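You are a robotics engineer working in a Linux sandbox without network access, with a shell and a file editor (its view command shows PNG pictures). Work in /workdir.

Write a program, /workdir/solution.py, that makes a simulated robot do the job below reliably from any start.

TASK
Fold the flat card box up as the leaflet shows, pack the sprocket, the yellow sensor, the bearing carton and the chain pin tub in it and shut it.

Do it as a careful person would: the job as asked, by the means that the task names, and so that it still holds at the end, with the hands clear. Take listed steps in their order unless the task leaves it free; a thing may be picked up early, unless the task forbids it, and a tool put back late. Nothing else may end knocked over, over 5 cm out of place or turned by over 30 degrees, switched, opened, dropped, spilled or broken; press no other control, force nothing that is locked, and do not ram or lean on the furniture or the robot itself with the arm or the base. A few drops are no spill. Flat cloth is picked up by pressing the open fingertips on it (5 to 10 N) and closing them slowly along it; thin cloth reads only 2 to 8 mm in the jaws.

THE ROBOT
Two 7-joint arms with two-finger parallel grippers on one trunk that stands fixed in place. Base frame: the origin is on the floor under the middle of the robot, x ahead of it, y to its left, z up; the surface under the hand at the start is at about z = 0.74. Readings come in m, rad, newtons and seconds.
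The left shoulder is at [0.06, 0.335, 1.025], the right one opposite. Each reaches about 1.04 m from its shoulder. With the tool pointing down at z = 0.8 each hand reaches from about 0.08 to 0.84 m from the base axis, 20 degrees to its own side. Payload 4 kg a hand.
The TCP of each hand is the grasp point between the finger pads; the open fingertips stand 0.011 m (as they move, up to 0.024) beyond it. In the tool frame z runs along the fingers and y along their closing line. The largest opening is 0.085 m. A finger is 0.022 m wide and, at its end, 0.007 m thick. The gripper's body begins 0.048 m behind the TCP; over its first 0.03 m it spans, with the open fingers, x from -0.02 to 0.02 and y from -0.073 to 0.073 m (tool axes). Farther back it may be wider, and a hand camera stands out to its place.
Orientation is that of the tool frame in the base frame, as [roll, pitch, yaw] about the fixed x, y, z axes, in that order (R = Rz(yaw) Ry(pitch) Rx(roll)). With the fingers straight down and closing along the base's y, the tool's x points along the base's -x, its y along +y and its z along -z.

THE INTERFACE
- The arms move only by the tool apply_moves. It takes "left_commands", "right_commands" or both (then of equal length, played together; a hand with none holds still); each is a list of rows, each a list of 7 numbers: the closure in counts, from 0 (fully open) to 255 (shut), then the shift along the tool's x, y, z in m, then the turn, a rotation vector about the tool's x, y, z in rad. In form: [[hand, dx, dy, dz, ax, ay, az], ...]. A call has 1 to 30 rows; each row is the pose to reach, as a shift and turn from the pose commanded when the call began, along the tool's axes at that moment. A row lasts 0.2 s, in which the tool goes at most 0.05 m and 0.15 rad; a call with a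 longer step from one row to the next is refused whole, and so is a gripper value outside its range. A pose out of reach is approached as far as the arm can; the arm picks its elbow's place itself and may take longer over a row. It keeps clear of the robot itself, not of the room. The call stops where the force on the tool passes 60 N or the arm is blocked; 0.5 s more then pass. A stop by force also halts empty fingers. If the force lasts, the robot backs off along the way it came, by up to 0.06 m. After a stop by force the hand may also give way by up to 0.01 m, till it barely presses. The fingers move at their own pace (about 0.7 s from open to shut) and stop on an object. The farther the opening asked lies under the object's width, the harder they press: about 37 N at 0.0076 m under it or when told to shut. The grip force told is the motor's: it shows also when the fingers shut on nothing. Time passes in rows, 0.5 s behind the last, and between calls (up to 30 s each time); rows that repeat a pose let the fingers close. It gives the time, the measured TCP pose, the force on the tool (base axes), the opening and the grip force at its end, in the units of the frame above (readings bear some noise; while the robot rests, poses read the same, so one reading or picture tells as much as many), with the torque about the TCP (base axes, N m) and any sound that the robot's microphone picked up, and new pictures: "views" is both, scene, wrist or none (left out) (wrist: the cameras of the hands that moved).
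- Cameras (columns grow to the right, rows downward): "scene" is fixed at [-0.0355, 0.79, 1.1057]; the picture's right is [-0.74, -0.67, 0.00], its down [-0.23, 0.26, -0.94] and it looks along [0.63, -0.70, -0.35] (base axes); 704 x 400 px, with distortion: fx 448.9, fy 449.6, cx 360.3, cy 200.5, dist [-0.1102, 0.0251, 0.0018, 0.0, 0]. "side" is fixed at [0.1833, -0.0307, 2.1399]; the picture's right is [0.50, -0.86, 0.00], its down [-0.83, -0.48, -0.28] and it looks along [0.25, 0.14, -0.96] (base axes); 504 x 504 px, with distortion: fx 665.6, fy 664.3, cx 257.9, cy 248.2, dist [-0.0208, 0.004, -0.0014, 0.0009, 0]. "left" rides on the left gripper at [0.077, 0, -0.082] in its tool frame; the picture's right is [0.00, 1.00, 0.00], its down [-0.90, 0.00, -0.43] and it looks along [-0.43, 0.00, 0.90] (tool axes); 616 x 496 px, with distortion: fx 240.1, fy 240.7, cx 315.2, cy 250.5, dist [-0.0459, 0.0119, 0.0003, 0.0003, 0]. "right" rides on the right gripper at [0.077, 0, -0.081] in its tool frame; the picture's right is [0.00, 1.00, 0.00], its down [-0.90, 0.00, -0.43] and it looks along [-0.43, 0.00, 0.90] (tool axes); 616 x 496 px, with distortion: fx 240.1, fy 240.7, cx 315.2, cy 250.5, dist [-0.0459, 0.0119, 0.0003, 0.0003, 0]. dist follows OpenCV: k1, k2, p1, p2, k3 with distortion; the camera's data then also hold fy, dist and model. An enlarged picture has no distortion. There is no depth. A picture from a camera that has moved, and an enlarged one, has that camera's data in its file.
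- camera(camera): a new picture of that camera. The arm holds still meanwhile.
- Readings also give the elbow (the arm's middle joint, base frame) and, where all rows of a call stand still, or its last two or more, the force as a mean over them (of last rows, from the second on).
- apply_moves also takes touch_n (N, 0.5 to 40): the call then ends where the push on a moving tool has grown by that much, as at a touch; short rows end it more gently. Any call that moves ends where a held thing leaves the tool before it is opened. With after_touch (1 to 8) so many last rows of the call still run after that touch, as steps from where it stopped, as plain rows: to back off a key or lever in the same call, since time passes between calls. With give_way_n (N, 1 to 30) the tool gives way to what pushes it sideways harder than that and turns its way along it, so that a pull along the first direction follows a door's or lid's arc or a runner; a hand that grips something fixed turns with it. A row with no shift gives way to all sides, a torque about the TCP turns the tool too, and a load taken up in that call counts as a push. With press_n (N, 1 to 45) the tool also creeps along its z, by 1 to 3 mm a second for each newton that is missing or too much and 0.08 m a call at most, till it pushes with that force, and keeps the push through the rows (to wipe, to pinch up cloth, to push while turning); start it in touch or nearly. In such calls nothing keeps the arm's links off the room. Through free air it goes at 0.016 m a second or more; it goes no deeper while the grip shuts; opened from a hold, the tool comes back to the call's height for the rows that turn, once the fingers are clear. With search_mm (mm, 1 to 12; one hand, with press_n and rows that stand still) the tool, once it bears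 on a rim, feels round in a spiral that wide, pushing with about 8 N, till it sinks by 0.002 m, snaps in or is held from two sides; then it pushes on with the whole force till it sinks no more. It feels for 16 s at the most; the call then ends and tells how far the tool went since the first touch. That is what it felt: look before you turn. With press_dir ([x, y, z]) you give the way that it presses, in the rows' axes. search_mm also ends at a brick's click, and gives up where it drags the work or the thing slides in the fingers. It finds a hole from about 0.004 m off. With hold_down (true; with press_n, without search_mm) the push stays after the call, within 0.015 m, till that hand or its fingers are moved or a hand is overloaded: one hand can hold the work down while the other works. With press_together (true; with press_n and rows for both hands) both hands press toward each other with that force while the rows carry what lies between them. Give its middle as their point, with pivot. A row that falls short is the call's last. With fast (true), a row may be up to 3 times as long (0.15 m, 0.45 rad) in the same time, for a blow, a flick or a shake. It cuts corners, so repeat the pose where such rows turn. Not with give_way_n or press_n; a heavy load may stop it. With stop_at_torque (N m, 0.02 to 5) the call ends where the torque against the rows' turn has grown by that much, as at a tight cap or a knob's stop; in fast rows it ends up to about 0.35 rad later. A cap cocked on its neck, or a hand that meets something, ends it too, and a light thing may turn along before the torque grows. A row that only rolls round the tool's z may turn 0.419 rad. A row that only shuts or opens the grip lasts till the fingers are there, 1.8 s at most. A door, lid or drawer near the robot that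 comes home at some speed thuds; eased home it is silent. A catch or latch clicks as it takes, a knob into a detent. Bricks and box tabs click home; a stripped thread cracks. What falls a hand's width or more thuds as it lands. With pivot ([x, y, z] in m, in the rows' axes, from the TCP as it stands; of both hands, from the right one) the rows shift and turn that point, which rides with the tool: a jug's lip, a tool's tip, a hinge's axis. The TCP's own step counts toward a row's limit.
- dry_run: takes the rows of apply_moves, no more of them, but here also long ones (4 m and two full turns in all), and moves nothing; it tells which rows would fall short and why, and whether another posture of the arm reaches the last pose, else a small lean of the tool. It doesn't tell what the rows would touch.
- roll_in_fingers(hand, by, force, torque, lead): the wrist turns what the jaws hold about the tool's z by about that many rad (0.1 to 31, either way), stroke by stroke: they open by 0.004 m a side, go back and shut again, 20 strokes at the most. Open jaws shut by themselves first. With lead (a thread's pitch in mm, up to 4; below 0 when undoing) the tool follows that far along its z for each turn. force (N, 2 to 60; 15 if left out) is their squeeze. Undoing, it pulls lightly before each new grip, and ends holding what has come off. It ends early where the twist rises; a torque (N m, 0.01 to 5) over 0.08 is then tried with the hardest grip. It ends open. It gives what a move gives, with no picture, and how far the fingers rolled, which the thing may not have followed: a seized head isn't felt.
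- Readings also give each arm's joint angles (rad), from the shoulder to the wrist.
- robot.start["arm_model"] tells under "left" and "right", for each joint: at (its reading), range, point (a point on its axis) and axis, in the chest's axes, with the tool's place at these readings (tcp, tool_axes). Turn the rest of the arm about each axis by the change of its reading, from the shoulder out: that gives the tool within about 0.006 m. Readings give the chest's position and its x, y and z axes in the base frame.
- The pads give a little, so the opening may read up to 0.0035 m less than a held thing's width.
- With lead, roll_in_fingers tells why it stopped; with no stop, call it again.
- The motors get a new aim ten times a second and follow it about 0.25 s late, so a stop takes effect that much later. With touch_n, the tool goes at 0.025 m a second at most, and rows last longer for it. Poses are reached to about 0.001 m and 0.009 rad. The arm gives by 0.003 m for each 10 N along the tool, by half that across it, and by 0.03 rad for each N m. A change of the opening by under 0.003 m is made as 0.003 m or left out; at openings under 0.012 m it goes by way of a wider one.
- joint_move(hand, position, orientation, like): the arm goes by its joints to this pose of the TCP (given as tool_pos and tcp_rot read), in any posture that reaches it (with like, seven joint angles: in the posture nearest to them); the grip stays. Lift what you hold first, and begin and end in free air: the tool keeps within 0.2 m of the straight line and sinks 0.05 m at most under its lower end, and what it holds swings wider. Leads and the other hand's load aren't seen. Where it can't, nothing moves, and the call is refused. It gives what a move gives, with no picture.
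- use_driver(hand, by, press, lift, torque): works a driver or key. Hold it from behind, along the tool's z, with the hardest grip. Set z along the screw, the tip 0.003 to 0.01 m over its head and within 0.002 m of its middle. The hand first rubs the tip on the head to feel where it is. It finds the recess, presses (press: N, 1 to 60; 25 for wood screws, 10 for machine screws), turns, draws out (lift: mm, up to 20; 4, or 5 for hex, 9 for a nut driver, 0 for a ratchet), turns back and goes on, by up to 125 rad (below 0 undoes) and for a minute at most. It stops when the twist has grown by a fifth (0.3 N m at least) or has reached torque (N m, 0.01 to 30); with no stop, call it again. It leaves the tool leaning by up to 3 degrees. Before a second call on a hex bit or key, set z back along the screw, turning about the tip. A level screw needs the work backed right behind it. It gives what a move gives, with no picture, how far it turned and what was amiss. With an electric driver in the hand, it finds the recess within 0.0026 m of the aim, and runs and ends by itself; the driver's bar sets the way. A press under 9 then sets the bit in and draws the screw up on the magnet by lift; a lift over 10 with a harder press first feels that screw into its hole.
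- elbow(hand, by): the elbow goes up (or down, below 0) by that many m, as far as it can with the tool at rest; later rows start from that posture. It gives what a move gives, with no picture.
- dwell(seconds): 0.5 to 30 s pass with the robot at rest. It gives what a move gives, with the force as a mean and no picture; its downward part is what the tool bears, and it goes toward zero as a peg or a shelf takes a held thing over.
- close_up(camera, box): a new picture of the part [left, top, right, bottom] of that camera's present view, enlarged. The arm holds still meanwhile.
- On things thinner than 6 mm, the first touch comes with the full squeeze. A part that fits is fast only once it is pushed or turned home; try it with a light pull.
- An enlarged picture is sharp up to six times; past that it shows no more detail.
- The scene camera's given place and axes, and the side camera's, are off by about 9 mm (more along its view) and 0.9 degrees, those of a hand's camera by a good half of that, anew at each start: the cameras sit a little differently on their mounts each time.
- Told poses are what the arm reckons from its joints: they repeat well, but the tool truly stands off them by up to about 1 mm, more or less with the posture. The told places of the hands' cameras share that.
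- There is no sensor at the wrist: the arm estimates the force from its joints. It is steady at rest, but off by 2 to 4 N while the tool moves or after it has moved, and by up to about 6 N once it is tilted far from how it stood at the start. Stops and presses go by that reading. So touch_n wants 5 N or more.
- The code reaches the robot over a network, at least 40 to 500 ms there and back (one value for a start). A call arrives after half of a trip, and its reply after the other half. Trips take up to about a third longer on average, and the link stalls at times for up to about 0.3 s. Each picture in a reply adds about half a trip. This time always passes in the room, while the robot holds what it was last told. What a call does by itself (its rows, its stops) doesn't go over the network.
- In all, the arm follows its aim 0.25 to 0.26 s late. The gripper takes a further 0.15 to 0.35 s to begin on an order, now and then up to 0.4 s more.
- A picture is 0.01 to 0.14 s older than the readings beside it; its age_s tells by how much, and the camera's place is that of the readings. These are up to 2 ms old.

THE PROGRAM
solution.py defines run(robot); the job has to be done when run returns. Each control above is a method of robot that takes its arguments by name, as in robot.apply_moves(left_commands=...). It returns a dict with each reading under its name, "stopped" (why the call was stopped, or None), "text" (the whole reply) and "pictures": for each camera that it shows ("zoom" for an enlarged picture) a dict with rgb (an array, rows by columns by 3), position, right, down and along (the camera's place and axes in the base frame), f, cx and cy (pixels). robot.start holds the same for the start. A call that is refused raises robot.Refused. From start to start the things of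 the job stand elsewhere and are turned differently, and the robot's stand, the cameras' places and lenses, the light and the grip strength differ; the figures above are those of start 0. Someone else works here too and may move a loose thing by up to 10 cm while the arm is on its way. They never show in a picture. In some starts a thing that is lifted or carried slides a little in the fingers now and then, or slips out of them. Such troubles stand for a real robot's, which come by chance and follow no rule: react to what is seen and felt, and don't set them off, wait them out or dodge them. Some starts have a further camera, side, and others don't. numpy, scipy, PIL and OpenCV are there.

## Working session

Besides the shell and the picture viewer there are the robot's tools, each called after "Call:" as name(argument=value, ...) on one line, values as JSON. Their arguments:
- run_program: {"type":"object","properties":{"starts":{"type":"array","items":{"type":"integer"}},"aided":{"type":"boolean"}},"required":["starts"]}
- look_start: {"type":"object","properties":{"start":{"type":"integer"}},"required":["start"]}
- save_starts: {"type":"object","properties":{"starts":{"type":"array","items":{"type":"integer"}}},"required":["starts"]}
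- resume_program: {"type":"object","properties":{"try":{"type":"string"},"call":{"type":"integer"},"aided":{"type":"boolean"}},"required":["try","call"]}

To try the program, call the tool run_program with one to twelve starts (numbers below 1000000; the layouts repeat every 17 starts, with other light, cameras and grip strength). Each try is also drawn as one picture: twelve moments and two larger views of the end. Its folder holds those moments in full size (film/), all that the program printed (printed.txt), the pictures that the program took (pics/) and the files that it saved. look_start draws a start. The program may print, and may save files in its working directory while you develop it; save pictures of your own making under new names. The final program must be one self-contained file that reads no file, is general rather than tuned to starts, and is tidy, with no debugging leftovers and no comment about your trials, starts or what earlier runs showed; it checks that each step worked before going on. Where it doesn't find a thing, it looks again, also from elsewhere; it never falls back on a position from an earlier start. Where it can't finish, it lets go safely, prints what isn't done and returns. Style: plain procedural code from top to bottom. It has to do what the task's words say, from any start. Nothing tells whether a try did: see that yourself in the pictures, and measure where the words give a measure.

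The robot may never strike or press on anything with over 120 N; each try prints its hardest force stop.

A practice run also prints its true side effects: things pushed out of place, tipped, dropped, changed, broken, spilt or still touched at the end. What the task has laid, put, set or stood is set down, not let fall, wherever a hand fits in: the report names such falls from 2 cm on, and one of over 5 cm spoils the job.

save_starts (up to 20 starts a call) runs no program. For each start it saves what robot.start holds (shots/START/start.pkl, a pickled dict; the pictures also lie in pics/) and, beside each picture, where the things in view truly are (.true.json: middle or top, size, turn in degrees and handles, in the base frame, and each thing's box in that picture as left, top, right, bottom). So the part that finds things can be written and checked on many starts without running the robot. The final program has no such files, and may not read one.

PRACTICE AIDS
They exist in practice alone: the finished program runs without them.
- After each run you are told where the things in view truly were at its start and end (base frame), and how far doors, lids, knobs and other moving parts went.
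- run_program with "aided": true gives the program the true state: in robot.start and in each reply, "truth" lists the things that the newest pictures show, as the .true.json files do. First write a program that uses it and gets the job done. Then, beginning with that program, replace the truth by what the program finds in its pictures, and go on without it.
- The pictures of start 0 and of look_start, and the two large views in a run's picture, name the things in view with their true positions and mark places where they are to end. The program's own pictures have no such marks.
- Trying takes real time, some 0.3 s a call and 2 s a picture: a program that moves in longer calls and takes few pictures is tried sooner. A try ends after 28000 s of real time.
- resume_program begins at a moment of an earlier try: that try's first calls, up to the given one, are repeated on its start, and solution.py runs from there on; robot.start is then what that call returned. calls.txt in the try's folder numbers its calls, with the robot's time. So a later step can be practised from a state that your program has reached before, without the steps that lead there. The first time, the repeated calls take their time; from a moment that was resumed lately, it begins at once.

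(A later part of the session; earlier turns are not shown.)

Call:
run_program(starts=[408,409,410,411,412,413,414,415,416])

```text
start 408: the program ran to its end; ended at 943 s after 388 calls; force stops 0; side effects: none; picture: runs/106_start408/film.png
truly, at the start (base frame, m): flat card box middle [0.524, 0.112, 0.741], turned 34.0 degrees; sprocket middle [0.779, -0.047, 0.752], turned 47.0 degrees; flat card box inside top [0.523, 0.113, 0.743], turned 34.0 degrees; yellow sensor middle [0.587, -0.145, 0.75], turned -126.0 degrees; bearing carton middle [0.432, -0.214, 0.75], turned -14.0 degrees; chain pin tub middle [0.563, -0.245, 0.753], turned -176.0 degrees; flat card box back wall middle [0.46, 0.208, 0.741], turned to -0.0 degrees (shut 90.0, open 0.0); flat card box right side middle [0.62, 0.176, 0.741], turned to 0.0 degrees (shut 90.0, open 0.0); flat card box right back ear middle [0.556, 0.272, 0.741], turned to 0.0 degrees (shut 90.0, open 0.0); flat card box left side middle [0.427, 0.048, 0.741], turned to 0.0 degrees (shut 90.0, open 0.0); flat card box left back ear middle [0.364, 0.144, 0.741], turned to 0.0 degrees (shut 90.0, open 0.0); flat card box front wall middle [0.588, 0.015, 0.741], turned to -0.0 degrees (shut 90.0, open 0.0); flat card box lid middle [0.398, 0.3, 0.741], turned to -0.0 degrees (shut 90.0, open 0.0); flat card box right front ear middle [0.685, 0.078, 0.741], turned to -0.0 degrees (shut 90.0, open 0.0); flat card box wall top middle [0.603, -0.007, 0.741], turned to -0.0 degrees (shut 90.0, open 0.0); flat card box right lid wing middle [0.485, 0.361, 0.741], turned to 0.0 degrees (shut 90.0, open 0.0)
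truly, at the end (base frame, m): flat card box middle [0.534, 0.088, 0.741], turned 0.0 degrees; sprocket middle [0.492, 0.124, 0.755], turned 76.0 degrees; flat card box inside top [0.534, 0.09, 0.743], turned 0.0 degrees; yellow sensor middle [0.575, 0.128, 0.753], turned -90.0 degrees; bearing carton middle [0.498, 0.049, 0.753], turned 90.0 degrees; chain pin tub middle [0.573, 0.055, 0.756], turned -131.0 degrees; flat card box left front ear middle [0.471, -0.001, 0.766], turned to 89.6 degrees (shut 90.0, open 0.0); flat card box wall top middle [0.534, -0.001, 0.789], turned to 91.1 degrees (shut 90.0, open 0.0); flat card box front wall middle [0.534, -0.004, 0.766], turned to 89.4 degrees (shut 90.0, open 0.0); flat card box inner wall middle [0.534, 0.003, 0.766], turned to 88.1 degrees (shut 90.0, open 0.0); flat card box lid flap middle [0.534, 0.008, 0.77], turned to 86.9 degrees (shut 90.0, open 0.0); flat card box left back ear middle [0.469, 0.176, 0.766], turned to 89.4 degrees (shut 90.0, open 0.0); flat card box right front ear middle [0.596, -0.001, 0.766], turned to 89.6 degrees (shut 90.0, open 0.0); flat card box back wall middle [0.534, 0.181, 0.766], turned to 87.4 degrees (shut 90.0, open 0.0); flat card box left side middle [0.442, 0.088, 0.766], turned to 89.3 degrees (shut 90.0, open 0.0); flat card box left lid wing middle [0.446, 0.092, 0.771], turned to 89.6 degrees (shut 90.0, open 0.0)
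truly, parts that move: flat card box back wall turns from 90 (shut) to 0 (open) degrees: -0 at the start, -1.9 to 87.4 on the way, 87.4 at the end; flat card box right side turns from 90 (shut) to 0 (open) degrees: 0 at the start, 0 to 143.3 on the way, 89.3 at the end; flat card box right back ear turns from 90 (shut) to 0 (open) degrees: 0 at the start, -20.2 to 157.7 on the way, 89.4 at the end; flat card box left side turns from 90 (shut) to 0 (open) degrees: 0 at the start, 0 to 144.3 on the way, 89.3 at the end; flat card box left back ear turns from 90 (shut) to 0 (open) degrees: 0 at the start, -23 to 157 on the way, 89.4 at the end; flat card box front wall turns from 90 (shut) to 0 (open) degrees: -0 at the start, -0.1 to 90.6 on the way, 89.4 at the end; flat card box lid turns from 90 (shut) to 0 (open) degrees: -0 at the start, -1.4 to 92.7 on the way, 92.7 at the end; flat card box right front ear turns from 90 (shut) to 0 (open) degrees: -0 at the start, -20.2 to 159.5 on the way, 89.6 at the end
The yellow sensor was missed, slipped or does not lie right; looking again.
The box is folded, packed and shut.

start 409: the program ran to its end; ended at 899 s after 391 calls; force stops 0; side effects: none; picture: runs/106_start409/film.png
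truly, at the start (base frame, m): flat card box middle [0.525, 0.14, 0.741], turned -27.0 degrees; sprocket middle [0.546, -0.14, 0.752], turned -57.0 degrees; flat card box inside top [0.526, 0.142, 0.743], turned -27.0 degrees; yellow sensor middle [0.441, -0.159, 0.75], turned -142.0 degrees; bearing carton middle [0.687, -0.186, 0.75], turned 45.0 degrees; chain pin tub middle [0.706, -0.275, 0.753], turned -173.0 degrees; flat card box front wall middle [0.472, 0.037, 0.741], turned to -0.0 degrees (shut 90.0, open 0.0); flat card box right side middle [0.628, 0.087, 0.741], turned to 0.0 degrees (shut 90.0, open 0.0); flat card box wall top middle [0.459, 0.013, 0.741], turned to -0.0 degrees (shut 90.0, open 0.0); flat card box left side middle [0.423, 0.193, 0.741], turned to 0.0 degrees (shut 90.0, open 0.0); flat card box back wall middle [0.579, 0.243, 0.741], turned to -0.0 degrees (shut 90.0, open 0.0); flat card box right front ear middle [0.574, -0.017, 0.741], turned to -0.0 degrees (shut 90.0, open 0.0); flat card box inner wall middle [0.447, -0.011, 0.741], turned to 0.0 degrees (shut 90.0, open 0.0); flat card box left front ear middle [0.369, 0.089, 0.741], turned to -0.0 degrees (shut 90.0, open 0.0); flat card box right back ear middle [0.681, 0.189, 0.741], turned to 0.0 degrees (shut 90.0, open 0.0); flat card box left back ear middle [0.476, 0.296, 0.741], turned to 0.0 degrees (shut 90.0, open 0.0)
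truly, at the end (base frame, m): flat card box middle [0.536, 0.086, 0.741], turned -3.0 degrees; sprocket middle [0.497, 0.124, 0.755], turned -12.0 degrees; flat card box inside top [0.536, 0.088, 0.743], turned -3.0 degrees; yellow sensor middle [0.582, 0.124, 0.753], turned -93.0 degrees; bearing carton middle [0.499, 0.051, 0.753], turned 177.0 degrees; chain pin tub middle [0.574, 0.052, 0.756], turned -132.0 degrees; flat card box left front ear middle [0.469, 0.001, 0.766], turned to 89.6 degrees (shut 90.0, open 0.0); flat card box wall top middle [0.532, -0.002, 0.789], turned to 92.5 degrees (shut 90.0, open 0.0); flat card box front wall middle [0.531, -0.005, 0.766], turned to 89.4 degrees (shut 90.0, open 0.0); flat card box inner wall middle [0.532, 0.002, 0.766], turned to 86.6 degrees (shut 90.0, open 0.0); flat card box lid flap middle [0.532, 0.006, 0.769], turned to 86.6 degrees (shut 90.0, open 0.0); flat card box right front ear middle [0.594, -0.005, 0.766], turned to 89.6 degrees (shut 90.0, open 0.0); flat card box left back ear middle [0.476, 0.178, 0.766], turned to 89.4 degrees (shut 90.0, open 0.0); flat card box back wall middle [0.541, 0.179, 0.766], turned to 87.4 degrees (shut 90.0, open 0.0); flat card box left side middle [0.445, 0.091, 0.766], turned to 89.5 degrees (shut 90.0, open 0.0); flat card box left lid wing middle [0.449, 0.095, 0.77], turned to 89.5 degrees (shut 90.0, open 0.0)
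truly, parts that move: flat card box front wall turns from 90 (shut) to 0 (open) degrees: -0 at the start, -0.1 to 90.5 on the way, 89.4 at the end; flat card box right side turns from 90 (shut) to 0 (open) degrees: 0 at the start, 0 to 144.1 on the way, 89.5 at the end; flat card box wall top turns from 90 (shut) to 0 (open) degrees: -0 at the start, -0.2 to 96.3 on the way, 92.5 at the end; flat card box left side turns from 90 (shut) to 0 (open) degrees: 0 at the start, 0 to 144.8 on the way, 89.5 at the end; flat card box back wall turns from 90 (shut) to 0 (open) degrees: -0 at the start, -1.9 to 87.4 on the way, 87.4 at the end; flat card box right front ear turns from 90 (shut) to 0 (open) degrees: -0 at the start, -22.4 to 159.3 on the way, 89.6 at the end; flat card box inner wall turns from 90 (shut) to 0 (open) degrees: 0 at the start, 0 to 110.5 on the way, 86.6 at the end; flat card box left front ear turns from 90 (shut) to 0 (open) degrees: -0 at the start, -24.3 to 159 on the way, 89.6 at the end
The box is folded, packed and shut.

start 410: the program ran to its end; ended at 984 s after 374 calls; force stops 0; side effects: none; picture: runs/106_start410/film.png
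truly, at the start (base frame, m): flat card box middle [0.527, 0.2, 0.741], turned 4.0 degrees; sprocket middle [0.433, -0.311, 0.752], turned -90.0 degrees; flat card box inside top [0.527, 0.202, 0.743], turned 4.0 degrees; yellow sensor middle [0.431, -0.173, 0.75], turned 37.0 degrees; bearing carton middle [0.556, -0.098, 0.75], turned -93.0 degrees; chain pin tub middle [0.528, -0.235, 0.753], turned -155.0 degrees; flat card box left front ear middle [0.42, 0.074, 0.741], turned to -0.0 degrees (shut 90.0, open 0.0); flat card box front wall middle [0.535, 0.084, 0.741], turned to -0.0 degrees (shut 90.0, open 0.0); flat card box wall top middle [0.537, 0.057, 0.741], turned to -0.0 degrees (shut 90.0, open 0.0); flat card box inner wall middle [0.539, 0.03, 0.741], turned to 0.0 degrees (shut 90.0, open 0.0); flat card box left side middle [0.411, 0.191, 0.741], turned to 0.0 degrees (shut 90.0, open 0.0); flat card box right front ear middle [0.65, 0.091, 0.741], turned to -0.0 degrees (shut 90.0, open 0.0); flat card box right side middle [0.642, 0.208, 0.741], turned to 0.0 degrees (shut 90.0, open 0.0); flat card box left back ear middle [0.403, 0.306, 0.741], turned to 0.0 degrees (shut 90.0, open 0.0); flat card box back wall middle [0.518, 0.315, 0.741], turned to -0.0 degrees (shut 90.0, open 0.0); leaflet middle [0.813, 0.02, 0.873], turned -92.0 degrees
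truly, at the end (base frame, m): flat card box middle [0.504, 0.139, 0.741], turned -1.0 degrees; sprocket middle [0.463, 0.176, 0.755], turned -46.0 degrees; flat card box inside top [0.504, 0.141, 0.743], turned -1.0 degrees; yellow sensor middle [0.54, 0.179, 0.753], turned 90.0 degrees; bearing carton middle [0.469, 0.101, 0.753], turned -1.0 degrees; chain pin tub middle [0.545, 0.106, 0.756], turned -111.0 degrees; flat card box left back ear middle [0.441, 0.228, 0.766], turned to 89.4 degrees (shut 90.0, open 0.0); flat card box back wall middle [0.505, 0.232, 0.766], turned to 87.4 degrees (shut 90.0, open 0.0); flat card box wall top middle [0.503, 0.05, 0.789], turned to 91.9 degrees (shut 90.0, open 0.0); flat card box left front ear middle [0.441, 0.051, 0.766], turned to 89.6 degrees (shut 90.0, open 0.0); flat card box right back ear middle [0.57, 0.227, 0.766], turned to 89.4 degrees (shut 90.0, open 0.0); flat card box front wall middle [0.503, 0.047, 0.766], turned to 89.4 degrees (shut 90.0, open 0.0); flat card box inner wall middle [0.503, 0.054, 0.766], turned to 87.3 degrees (shut 90.0, open 0.0); flat card box lid flap middle [0.503, 0.059, 0.767], turned to 86.1 degrees (shut 90.0, open 0.0); flat card box left lid wing middle [0.417, 0.144, 0.769], turned to 89.7 degrees (shut 90.0, open 0.0); flat card box lid middle [0.504, 0.146, 0.788], turned to 93.6 degrees (shut 90.0, open 0.0)
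truly, parts that move: flat card box left front ear turns from 90 (shut) to 0 (open) degrees: -0 at the start, -27.9 to 159 on the way, 89.6 at the end; flat card box front wall turns from 90 (shut) to 0 (open) degrees: -0 at the start, -0.1 to 90.8 on the way, 89.4 at the end; flat card box wall top turns from 90 (shut) to 0 (open) degrees: -0 at the start, -0.1 to 96.5 on the way, 91.9 at the end; flat card box inner wall turns from 90 (shut) to 0 (open) degrees: 0 at the start, 0 to 108.1 on the way, 87.3 at the end; flat card box left side turns from 90 (shut) to 0 (open) degrees: 0 at the start, 0 to 146.6 on the way, 89.4 at the end; flat card box right front ear turns from 90 (shut) to 0 (open) degrees: -0 at the start, -21.5 to 160.4 on the way, 89.6 at the end; flat card box right side turns from 90 (shut) to 0 (open) degrees: 0 at the start, 0 to 143.8 on the way, 89.4 at the end; flat card box left back ear turns from 90 (shut) to 0 (open) degrees: 0 at the start, -27.9 to 157.2 on the way, 89.4 at the end
The box is folded, packed and shut.

start 411: the program ran to its end; ended at 866 s after 396 calls; force stops 0; side effects: none; picture: runs/106_start411/film.png
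truly, at the start (base frame, m): flat card box middle [0.399, 0.15, 0.741], turned -23.0 degrees; sprocket middle [0.647, -0.079, 0.752], turned 9.0 degrees; flat card box inside top [0.399, 0.151, 0.743], turned -23.0 degrees; yellow sensor middle [0.311, -0.225, 0.75], turned 96.0 degrees; bearing carton middle [0.417, -0.088, 0.75], turned 38.0 degrees; chain pin tub middle [0.419, -0.177, 0.753], turned 0.0 degrees; flat card box right back ear middle [0.55, 0.211, 0.741], turned to 0.0 degrees (shut 90.0, open 0.0); flat card box back wall middle [0.444, 0.256, 0.741], turned to -0.0 degrees (shut 90.0, open 0.0); flat card box right side middle [0.505, 0.105, 0.741], turned to 0.0 degrees (shut 90.0, open 0.0); flat card box right front ear middle [0.459, -0.003, 0.741], turned to -0.0 degrees (shut 90.0, open 0.0); flat card box right lid wing middle [0.586, 0.32, 0.741], turned to 0.0 degrees (shut 90.0, open 0.0); leaflet middle [0.768, 0.195, 0.873], turned -97.0 degrees; flat card box lid middle [0.487, 0.358, 0.741], turned to 0.0 degrees (shut 90.0, open 0.0); flat card box inner wall middle [0.332, -0.007, 0.741], turned to 0.0 degrees (shut 90.0, open 0.0); flat card box left back ear middle [0.337, 0.301, 0.741], turned to 0.0 degrees (shut 90.0, open 0.0); flat card box wall top middle [0.343, 0.018, 0.741], turned to -0.0 degrees (shut 90.0, open 0.0)
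truly, at the end (base frame, m): flat card box middle [0.498, 0.139, 0.741], turned -1.0 degrees; sprocket middle [0.456, 0.176, 0.755], turned 61.0 degrees; flat card box inside top [0.498, 0.141, 0.743], turned -1.0 degrees; yellow sensor middle [0.532, 0.18, 0.753], turned 90.0 degrees; bearing carton middle [0.462, 0.104, 0.753], turned 179.0 degrees; chain pin tub middle [0.537, 0.105, 0.756], turned 44.0 degrees; flat card box left back ear middle [0.434, 0.228, 0.766], turned to 89.4 degrees (shut 90.0, open 0.0); flat card box back wall middle [0.499, 0.232, 0.766], turned to 87.4 degrees (shut 90.0, open 0.0); flat card box wall top middle [0.497, 0.05, 0.79], turned to 90.4 degrees (shut 90.0, open 0.0); flat card box right back ear middle [0.564, 0.226, 0.766], turned to 89.4 degrees (shut 90.0, open 0.0); flat card box left front ear middle [0.434, 0.051, 0.766], turned to 89.6 degrees (shut 90.0, open 0.0); flat card box front wall middle [0.497, 0.047, 0.766], turned to 89.4 degrees (shut 90.0, open 0.0); flat card box inner wall middle [0.497, 0.054, 0.766], turned to 88.7 degrees (shut 90.0, open 0.0); flat card box lid flap middle [0.497, 0.059, 0.768], turned to 86.4 degrees (shut 90.0, open 0.0); flat card box lid middle [0.498, 0.146, 0.788], turned to 93.3 degrees (shut 90.0, open 0.0); flat card box left lid wing middle [0.411, 0.144, 0.77], turned to 89.8 degrees (shut 90.0, open 0.0)
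truly, parts that move: flat card box right back ear turns from 90 (shut) to 0 (open) degrees: 0 at the start, -20 to 157 on the way, 89.4 at the end; flat card box back wall turns from 90 (shut) to 0 (open) degrees: -0 at the start, -1.8 to 87.4 on the way, 87.4 at the end; flat card box right side turns from 90 (shut) to 0 (open) degrees: 0 at the start, 0 to 143.2 on the way, 89.3 at the end; flat card box right front ear turns from 90 (shut) to 0 (open) degrees: -0 at the start, -20 to 159.6 on the way, 89.6 at the end; flat card box right lid wing turns from 90 (shut) to 0 (open) degrees: 0 at the start, 0 to 152.7 on the way, 90.6 at the end; flat card box lid turns from 90 (shut) to 0 (open) degrees: 0 at the start, -1.2 to 93.3 on the way, 93.3 at the end; flat card box inner wall turns from 90 (shut) to 0 (open) degrees: 0 at the start, -1.1 to 119.1 on the way, 88.7 at the end; flat card box left back ear turns from 90 (shut) to 0 (open) degrees: 0 at the start, -24.1 to 157.6 on the way, 89.4 at the end
The bearing carton was missed, slipped or does not lie right; looking again.
The box is folded, packed and shut.

start 412: the program ran to its end; ended at 942 s after 365 calls; force stops 0; side effects: none; picture: runs/106_start412/film.png
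truly, at the start (base frame, m): flat card box middle [0.468, 0.154, 0.741], turned -9.0 degrees; sprocket middle [0.304, -0.171, 0.752], turned 46.0 degrees; flat card box inside top [0.468, 0.156, 0.743], turned -9.0 degrees; yellow sensor middle [0.442, -0.372, 0.75], turned -66.0 degrees; bearing carton middle [0.439, -0.1, 0.75], turned -109.0 degrees; chain pin tub middle [0.403, -0.204, 0.753], turned 39.0 degrees; flat card box right side middle [0.583, 0.137, 0.741], turned to 0.0 degrees (shut 90.0, open 0.0); flat card box back wall middle [0.485, 0.269, 0.741], turned to -0.0 degrees (shut 90.0, open 0.0); flat card box right back ear middle [0.599, 0.251, 0.741], turned to 0.0 degrees (shut 90.0, open 0.0); flat card box front wall middle [0.451, 0.04, 0.741], turned to -0.0 degrees (shut 90.0, open 0.0); flat card box left side middle [0.354, 0.172, 0.741], turned to 0.0 degrees (shut 90.0, open 0.0); flat card box right front ear middle [0.565, 0.021, 0.741], turned to -0.0 degrees (shut 90.0, open 0.0); flat card box left back ear middle [0.371, 0.285, 0.741], turned to 0.0 degrees (shut 90.0, open 0.0); flat card box wall top middle [0.447, 0.013, 0.741], turned to -0.0 degrees (shut 90.0, open 0.0); leaflet middle [0.767, 0.11, 0.873], turned -92.0 degrees; flat card box lid middle [0.502, 0.378, 0.741], turned to 0.0 degrees (shut 90.0, open 0.0)
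truly, at the end (base frame, m): flat card box middle [0.494, 0.141, 0.741], turned -2.0 degrees; sprocket middle [0.455, 0.179, 0.755], turned 89.0 degrees; flat card box inside top [0.494, 0.143, 0.743], turned -2.0 degrees; yellow sensor middle [0.538, 0.18, 0.753], turned -92.0 degrees; bearing carton middle [0.457, 0.107, 0.753], turned -3.0 degrees; chain pin tub middle [0.534, 0.106, 0.756], turned 81.0 degrees; flat card box left back ear middle [0.433, 0.232, 0.766], turned to 89.4 degrees (shut 90.0, open 0.0); flat card box back wall middle [0.498, 0.234, 0.766], turned to 87.4 degrees (shut 90.0, open 0.0); flat card box wall top middle [0.491, 0.053, 0.79], turned to 88.5 degrees (shut 90.0, open 0.0); flat card box right back ear middle [0.563, 0.227, 0.766], turned to 89.4 degrees (shut 90.0, open 0.0); flat card box left front ear middle [0.428, 0.056, 0.766], turned to 89.6 degrees (shut 90.0, open 0.0); flat card box front wall middle [0.49, 0.05, 0.766], turned to 89.4 degrees (shut 90.0, open 0.0); flat card box inner wall middle [0.491, 0.057, 0.766], turned to 90.6 degrees (shut 90.0, open 0.0); flat card box lid flap middle [0.491, 0.061, 0.769], turned to 86.8 degrees (shut 90.0, open 0.0); flat card box left lid wing middle [0.407, 0.149, 0.77], turned to 89.6 degrees (shut 90.0, open 0.0); flat card box lid middle [0.495, 0.148, 0.789], turned to 92.9 degrees (shut 90.0, open 0.0)
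truly, parts that move: flat card box right side turns from 90 (shut) to 0 (open) degrees: 0 at the start, 0 to 143.4 on the way, 89.2 at the end; flat card box back wall turns from 90 (shut) to 0 (open) degrees: -0 at the start, -1.3 to 87.4 on the way, 87.4 at the end; flat card box right back ear turns from 90 (shut) to 0 (open) degrees: 0 at the start, -20.4 to 157.2 on the way, 89.4 at the end; flat card box front wall turns from 90 (shut) to 0 (open) degrees: -0 at the start, -0.1 to 90.6 on the way, 89.4 at the end; flat card box left side turns from 90 (shut) to 0 (open) degrees: 0 at the start, 0 to 144.9 on the way, 89.1 at the end; flat card box right front ear turns from 90 (shut) to 0 (open) degrees: -0 at the start, -20.4 to 159.2 on the way, 89.6 at the end; flat card box left back ear turns from 90 (shut) to 0 (open) degrees: 0 at the start, -24.5 to 157.8 on the way, 89.4 at the end; flat card box wall top turns from 90 (shut) to 0 (open) degrees: -0 at the start, -0.2 to 90.7 on the way, 88.5 at the end
The box is folded, packed and shut.

start 413: the program ran to its end; ended at 852 s after 379 calls; force stops 0; side effects: none; picture: runs/106_start413/film.png
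truly, at the start (base frame, m): flat card box middle [0.459, 0.078, 0.741], turned 40.0 degrees; sprocket middle [0.337, -0.108, 0.752], turned 111.0 degrees; flat card box inside top [0.458, 0.079, 0.743], turned 40.0 degrees; yellow sensor middle [0.39, -0.355, 0.75], turned -165.0 degrees; bearing carton middle [0.567, -0.165, 0.75], turned 2.0 degrees; chain pin tub middle [0.33, -0.222, 0.753], turned -44.0 degrees; flat card box left side middle [0.371, 0.004, 0.741], turned to 0.0 degrees (shut 90.0, open 0.0); flat card box left back ear middle [0.297, 0.092, 0.741], turned to 0.0 degrees (shut 90.0, open 0.0); flat card box left front ear middle [0.447, -0.086, 0.741], turned to -0.0 degrees (shut 90.0, open 0.0); flat card box back wall middle [0.384, 0.167, 0.741], turned to -0.0 degrees (shut 90.0, open 0.0); flat card box front wall middle [0.534, -0.01, 0.741], turned to -0.0 degrees (shut 90.0, open 0.0); flat card box wall top middle [0.551, -0.031, 0.741], turned to -0.0 degrees (shut 90.0, open 0.0); flat card box inner wall middle [0.569, -0.052, 0.741], turned to 0.0 degrees (shut 90.0, open 0.0); flat card box right side middle [0.548, 0.153, 0.741], turned to 0.0 degrees (shut 90.0, open 0.0); flat card box left lid wing middle [0.23, 0.185, 0.741], turned to 0.0 degrees (shut 90.0, open 0.0); flat card box lid middle [0.313, 0.251, 0.741], turned to -0.0 degrees (shut 90.0, open 0.0)
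truly, at the end (base frame, m): flat card box middle [0.498, 0.131, 0.741], turned 0.0 degrees; sprocket middle [0.456, 0.169, 0.755], turned 151.0 degrees; flat card box inside top [0.498, 0.132, 0.743], turned 0.0 degrees; yellow sensor middle [0.533, 0.17, 0.753], turned 90.0 degrees; bearing carton middle [0.461, 0.099, 0.753], turned 90.0 degrees; chain pin tub middle [0.539, 0.099, 0.756], turned 0.0 degrees; flat card box left back ear middle [0.434, 0.219, 0.766], turned to 89.4 degrees (shut 90.0, open 0.0); flat card box back wall middle [0.499, 0.223, 0.766], turned to 87.3 degrees (shut 90.0, open 0.0); flat card box wall top middle [0.498, 0.042, 0.789], turned to 90.9 degrees (shut 90.0, open 0.0); flat card box left front ear middle [0.436, 0.043, 0.766], turned to 89.6 degrees (shut 90.0, open 0.0); flat card box front wall middle [0.498, 0.039, 0.766], turned to 89.4 degrees (shut 90.0, open 0.0); flat card box right back ear middle [0.564, 0.219, 0.766], turned to 89.4 degrees (shut 90.0, open 0.0); flat card box inner wall middle [0.498, 0.046, 0.766], turned to 88.2 degrees (shut 90.0, open 0.0); flat card box lid flap middle [0.498, 0.05, 0.77], turned to 87.0 degrees (shut 90.0, open 0.0); flat card box right front ear middle [0.561, 0.042, 0.766], turned to 89.6 degrees (shut 90.0, open 0.0); flat card box lid middle [0.499, 0.138, 0.79], turned to 92.5 degrees (shut 90.0, open 0.0)
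truly, parts that move: flat card box left side turns from 90 (shut) to 0 (open) degrees: 0 at the start, 0 to 146.5 on the way, 89.3 at the end; flat card box left back ear turns from 90 (shut) to 0 (open) degrees: 0 at the start, -27.9 to 157.6 on the way, 89.4 at the end; flat card box left front ear turns from 90 (shut) to 0 (open) degrees: -0 at the start, -27.9 to 160.9 on the way, 89.6 at the end; flat card box back wall turns from 90 (shut) to 0 (open) degrees: -0 at the start, -1.9 to 87.3 on the way, 87.3 at the end; flat card box front wall turns from 90 (shut) to 0 (open) degrees: -0 at the start, -0.1 to 90.5 on the way, 89.4 at the end; flat card box wall top turns from 90 (shut) to 0 (open) degrees: -0 at the start, -0.2 to 96.9 on the way, 90.9 at the end; flat card box inner wall turns from 90 (shut) to 0 (open) degrees: 0 at the start, 0 to 119.3 on the way, 88.2 at the end; flat card box right side turns from 90 (shut) to 0 (open) degrees: 0 at the start, 0 to 140.1 on the way, 89.3 at the end
The box is folded, packed and shut.

start 414: the program ran to its end; ended at 1057 s after 437 calls; force stops 0; side effects: none; picture: runs/106_start414/film.png
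truly, at the start (base frame, m): flat card box middle [0.491, 0.168, 0.741], turned 41.0 degrees; sprocket middle [0.438, -0.298, 0.752], turned -139.0 degrees; flat card box inside top [0.49, 0.169, 0.743], turned 41.0 degrees; yellow sensor middle [0.608, -0.114, 0.75], turned -76.0 degrees; bearing carton middle [0.492, -0.114, 0.75], turned -27.0 degrees; chain pin tub middle [0.35, -0.246, 0.753], turned -160.0 degrees; flat card box right side middle [0.579, 0.243, 0.741], turned to 0.0 degrees (shut 90.0, open 0.0); flat card box back wall middle [0.416, 0.256, 0.741], turned to -0.0 degrees (shut 90.0, open 0.0); flat card box right back ear middle [0.504, 0.33, 0.741], turned to 0.0 degrees (shut 90.0, open 0.0); flat card box front wall middle [0.567, 0.08, 0.741], turned to -0.0 degrees (shut 90.0, open 0.0); flat card box left side middle [0.404, 0.092, 0.741], turned to 0.0 degrees (shut 90.0, open 0.0); flat card box right front ear middle [0.656, 0.154, 0.741], turned to -0.0 degrees (shut 90.0, open 0.0); flat card box wall top middle [0.585, 0.059, 0.741], turned to -0.0 degrees (shut 90.0, open 0.0); flat card box left back ear middle [0.329, 0.18, 0.741], turned to 0.0 degrees (shut 90.0, open 0.0); flat card box inner wall middle [0.602, 0.039, 0.741], turned to 0.0 degrees (shut 90.0, open 0.0); flat card box left front ear middle [0.48, 0.003, 0.741], turned to -0.0 degrees (shut 90.0, open 0.0)
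truly, at the end (base frame, m): flat card box middle [0.502, 0.136, 0.741], turned -1.0 degrees; sprocket middle [0.461, 0.172, 0.755], turned -95.0 degrees; flat card box inside top [0.502, 0.138, 0.743], turned -1.0 degrees; yellow sensor middle [0.546, 0.175, 0.753], turned -92.0 degrees; bearing carton middle [0.465, 0.1, 0.753], turned -1.0 degrees; chain pin tub middle [0.542, 0.104, 0.756], turned -116.0 degrees; flat card box left back ear middle [0.439, 0.225, 0.766], turned to 89.5 degrees (shut 90.0, open 0.0); flat card box back wall middle [0.504, 0.229, 0.766], turned to 87.4 degrees (shut 90.0, open 0.0); flat card box wall top middle [0.501, 0.047, 0.79], turned to 89.0 degrees (shut 90.0, open 0.0); flat card box left front ear middle [0.438, 0.049, 0.766], turned to 89.6 degrees (shut 90.0, open 0.0); flat card box right back ear middle [0.569, 0.223, 0.766], turned to 89.4 degrees (shut 90.0, open 0.0); flat card box front wall middle [0.501, 0.044, 0.766], turned to 89.4 degrees (shut 90.0, open 0.0); flat card box inner wall middle [0.501, 0.051, 0.766], turned to 90.2 degrees (shut 90.0, open 0.0); flat card box lid flap middle [0.501, 0.056, 0.768], turned to 86.4 degrees (shut 90.0, open 0.0); flat card box left lid wing middle [0.415, 0.142, 0.77], turned to 89.8 degrees (shut 90.0, open 0.0); flat card box lid middle [0.503, 0.143, 0.788], turned to 93.2 degrees (shut 90.0, open 0.0)
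truly, parts that move: flat card box right side turns from 90 (shut) to 0 (open) degrees: 0 at the start, 0 to 141 on the way, 89.3 at the end; flat card box back wall turns from 90 (shut) to 0 (open) degrees: -0 at the start, -1.7 to 87.4 on the way, 87.4 at the end; flat card box right back ear turns from 90 (shut) to 0 (open) degrees: 0 at the start, -13.4 to 157.5 on the way, 89.4 at the end; flat card box front wall turns from 90 (shut) to 0 (open) degrees: -0 at the start, -0.1 to 90.6 on the way, 89.4 at the end; flat card box left side turns from 90 (shut) to 0 (open) degrees: 0 at the start, -0.1 to 146.6 on the way, 89.1 at the end; flat card box right front ear turns from 90 (shut) to 0 (open) degrees: -0 at the start, -13.4 to 159.1 on the way, 89.6 at the end; flat card box wall top turns from 90 (shut) to 0 (open) degrees: -0 at the start, -0.2 to 91.1 on the way, 89 at the end; flat card box left back ear turns from 90 (shut) to 0 (open) degrees: 0 at the start, -27.9 to 156.7 on the way, 89.5 at the end
The box is folded, packed and shut.

start 415: the program ran to its end; ended at 991 s after 453 calls; force stops 0; side effects: none; picture: runs/106_start415/film.png
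truly, at the start (base frame, m): flat card box middle [0.564, 0.136, 0.741], turned 26.0 degrees; sprocket middle [0.54, -0.089, 0.752], turned 130.0 degrees; flat card box inside top [0.563, 0.137, 0.743], turned 26.0 degrees; yellow sensor middle [0.415, -0.216, 0.75], turned -128.0 degrees; bearing carton middle [0.616, -0.291, 0.75], turned 136.0 degrees; chain pin tub middle [0.512, -0.189, 0.753], turned 88.0 degrees; flat card box left side middle [0.46, 0.084, 0.741], turned to 0.0 degrees (shut 90.0, open 0.0); flat card box back wall middle [0.512, 0.24, 0.741], turned to -0.0 degrees (shut 90.0, open 0.0); flat card box left back ear middle [0.409, 0.188, 0.741], turned to 0.0 degrees (shut 90.0, open 0.0); flat card box front wall middle [0.615, 0.032, 0.741], turned to -0.0 degrees (shut 90.0, open 0.0); flat card box right side middle [0.667, 0.187, 0.741], turned to 0.0 degrees (shut 90.0, open 0.0); flat card box left front ear middle [0.512, -0.021, 0.741], turned to -0.0 degrees (shut 90.0, open 0.0); flat card box right back ear middle [0.616, 0.29, 0.741], turned to 0.0 degrees (shut 90.0, open 0.0); flat card box wall top middle [0.627, 0.008, 0.741], turned to -0.0 degrees (shut 90.0, open 0.0); flat card box lid middle [0.463, 0.339, 0.741], turned to 0.0 degrees (shut 90.0, open 0.0); flat card box inner wall middle [0.639, -0.017, 0.741], turned to 0.0 degrees (shut 90.0, open 0.0)
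truly, at the end (base frame, m): flat card box middle [0.535, 0.085, 0.741], turned 0.0 degrees; sprocket middle [0.492, 0.119, 0.755], turned 172.0 degrees; flat card box inside top [0.535, 0.087, 0.743], turned 0.0 degrees; yellow sensor middle [0.576, 0.126, 0.753], turned -90.0 degrees; bearing carton middle [0.5, 0.049, 0.753], turned -1.0 degrees; chain pin tub middle [0.576, 0.051, 0.756], turned 128.0 degrees; flat card box left front ear middle [0.472, -0.003, 0.766], turned to 89.6 degrees (shut 90.0, open 0.0); flat card box wall top middle [0.535, -0.003, 0.79], turned to 89.6 degrees (shut 90.0, open 0.0); flat card box front wall middle [0.535, -0.007, 0.766], turned to 89.4 degrees (shut 90.0, open 0.0); flat card box inner wall middle [0.535, 0.0, 0.766], turned to 89.5 degrees (shut 90.0, open 0.0); flat card box lid flap middle [0.535, 0.005, 0.769], turned to 86.8 degrees (shut 90.0, open 0.0); flat card box right front ear middle [0.597, -0.004, 0.766], turned to 89.6 degrees (shut 90.0, open 0.0); flat card box left back ear middle [0.47, 0.174, 0.766], turned to 89.4 degrees (shut 90.0, open 0.0); flat card box back wall middle [0.535, 0.178, 0.766], turned to 87.4 degrees (shut 90.0, open 0.0); flat card box left side middle [0.443, 0.085, 0.766], turned to 89.3 degrees (shut 90.0, open 0.0); flat card box left lid wing middle [0.448, 0.089, 0.77], turned to 89.4 degrees (shut 90.0, open 0.0)
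truly, parts that move: flat card box left side turns from 90 (shut) to 0 (open) degrees: 0 at the start, 0 to 146.4 on the way, 89.3 at the end; flat card box back wall turns from 90 (shut) to 0 (open) degrees: -0 at the start, -2.3 to 87.4 on the way, 87.4 at the end; flat card box left back ear turns from 90 (shut) to 0 (open) degrees: 0 at the start, -27.9 to 157.5 on the way, 89.4 at the end; flat card box front wall turns from 90 (shut) to 0 (open) degrees: -0 at the start, -0.1 to 90.6 on the way, 89.4 at the end; flat card box right side turns from 90 (shut) to 0 (open) degrees: 0 at the start, 0 to 142.6 on the way, 89.3 at the end; flat card box left front ear turns from 90 (shut) to 0 (open) degrees: -0 at the start, -27.9 to 158.2 on the way, 89.6 at the end; flat card box right back ear turns from 90 (shut) to 0 (open) degrees: 0 at the start, -18.1 to 157.3 on the way, 89.4 at the end; flat card box wall top turns from 90 (shut) to 0 (open) degrees: -0 at the start, -0.2 to 91.4 on the way, 89.6 at the end
The yellow sensor was missed, slipped or does not lie right; looking again.
The bearing carton was missed, slipped or does not lie right; looking again.
The box is folded, packed and shut.

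start 416: the program ran to its end; ended at 888 s after 413 calls; force stops 0; side effects: none; picture: runs/106_start416/film.png
truly, at the start (base frame, m): flat card box middle [0.418, 0.024, 0.741], turned -11.0 degrees; sprocket middle [0.495, -0.224, 0.752], turned 13.0 degrees; flat card box inside top [0.418, 0.025, 0.743], turned -11.0 degrees; yellow sensor middle [0.362, -0.298, 0.75], turned -94.0 degrees; bearing carton middle [0.581, -0.165, 0.75], turned -56.0 degrees; chain pin tub middle [0.593, -0.31, 0.753], turned 47.0 degrees; flat card box right back ear middle [0.553, 0.115, 0.741], turned to 0.0 degrees (shut 90.0, open 0.0); flat card box right side middle [0.531, 0.002, 0.741], turned to 0.0 degrees (shut 90.0, open 0.0); flat card box back wall middle [0.439, 0.137, 0.741], turned to -0.0 degrees (shut 90.0, open 0.0); flat card box right lid wing middle [0.564, 0.229, 0.741], turned to 0.0 degrees (shut 90.0, open 0.0); flat card box lid middle [0.46, 0.246, 0.741], turned to 0.0 degrees (shut 90.0, open 0.0); flat card box right front ear middle [0.509, -0.113, 0.741], turned to -0.0 degrees (shut 90.0, open 0.0); leaflet middle [0.824, 0.083, 0.873], turned -87.0 degrees; flat card box left back ear middle [0.326, 0.158, 0.741], turned to 0.0 degrees (shut 90.0, open 0.0); flat card box front wall middle [0.396, -0.09, 0.741], turned to -0.0 degrees (shut 90.0, open 0.0); flat card box left side middle [0.304, 0.045, 0.741], turned to 0.0 degrees (shut 90.0, open 0.0)
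truly, at the end (base frame, m): flat card box middle [0.495, 0.12, 0.741], turned -2.0 degrees; sprocket middle [0.456, 0.159, 0.755], turned 60.0 degrees; flat card box inside top [0.495, 0.122, 0.743], turned -2.0 degrees; yellow sensor middle [0.541, 0.159, 0.753], turned -92.0 degrees; bearing carton middle [0.458, 0.086, 0.753], turned 87.0 degrees; chain pin tub middle [0.535, 0.087, 0.756], turned 90.0 degrees; flat card box left back ear middle [0.434, 0.211, 0.766], turned to 89.4 degrees (shut 90.0, open 0.0); flat card box wall top middle [0.492, 0.032, 0.79], turned to 89.0 degrees (shut 90.0, open 0.0); flat card box back wall middle [0.499, 0.213, 0.766], turned to 87.4 degrees (shut 90.0, open 0.0); flat card box left front ear middle [0.43, 0.034, 0.766], turned to 89.6 degrees (shut 90.0, open 0.0); flat card box front wall middle [0.492, 0.029, 0.766], turned to 89.4 degrees (shut 90.0, open 0.0); flat card box inner wall middle [0.492, 0.036, 0.766], turned to 90.2 degrees (shut 90.0, open 0.0); flat card box lid flap middle [0.493, 0.04, 0.769], turned to 86.6 degrees (shut 90.0, open 0.0); flat card box right back ear middle [0.563, 0.206, 0.766], turned to 89.4 degrees (shut 90.0, open 0.0); flat card box right front ear middle [0.555, 0.03, 0.766], turned to 89.6 degrees (shut 90.0, open 0.0); flat card box left lid wing middle [0.408, 0.128, 0.77], turned to 89.3 degrees (shut 90.0, open 0.0)
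truly, parts that move: flat card box right back ear turns from 90 (shut) to 0 (open) degrees: 0 at the start, -11.1 to 156.2 on the way, 89.4 at the end; flat card box right side turns from 90 (shut) to 0 (open) degrees: 0 at the start, 0 to 139.9 on the way, 89.3 at the end; flat card box back wall turns from 90 (shut) to 0 (open) degrees: -0 at the start, -1.7 to 87.4 on the way, 87.4 at the end; flat card box right lid wing turns from 90 (shut) to 0 (open) degrees: 0 at the start, 0 to 154.7 on the way, 92.1 at the end; flat card box lid turns from 90 (shut) to 0 (open) degrees: 0 at the start, -1.3 to 93 on the way, 93 at the end; flat card box right front ear turns from 90 (shut) to 0 (open) degrees: -0 at the start, -11.1 to 158.5 on the way, 89.6 at the end; flat card box left back ear turns from 90 (shut) to 0 (open) degrees: 0 at the start, -24.4 to 158.4 on the way, 89.4 at the end; flat card box front wall turns from 90 (shut) to 0 (open) degrees: -0 at the start, -0.1 to 90.6 on the way, 89.4 at the end
The bearing carton was missed, slipped or does not lie right; looking again.
The bearing carton was missed, slipped or does not lie right; looking again.
The box is folded, packed and shut.
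```

```bash
cd /workdir && cmp solution.py bak/final_106.py && echo same && wc -l solution.py && python3 -c "import ast;ast.parse(open('solution.py').read());print('ok')" && ls
```

```text
same
1234 solution.py
ok
__pycache__
bak
dev
lg
log.txt
mk
mos
pics
runs
shots
sm
solution.py
start0
tile
tmp
```

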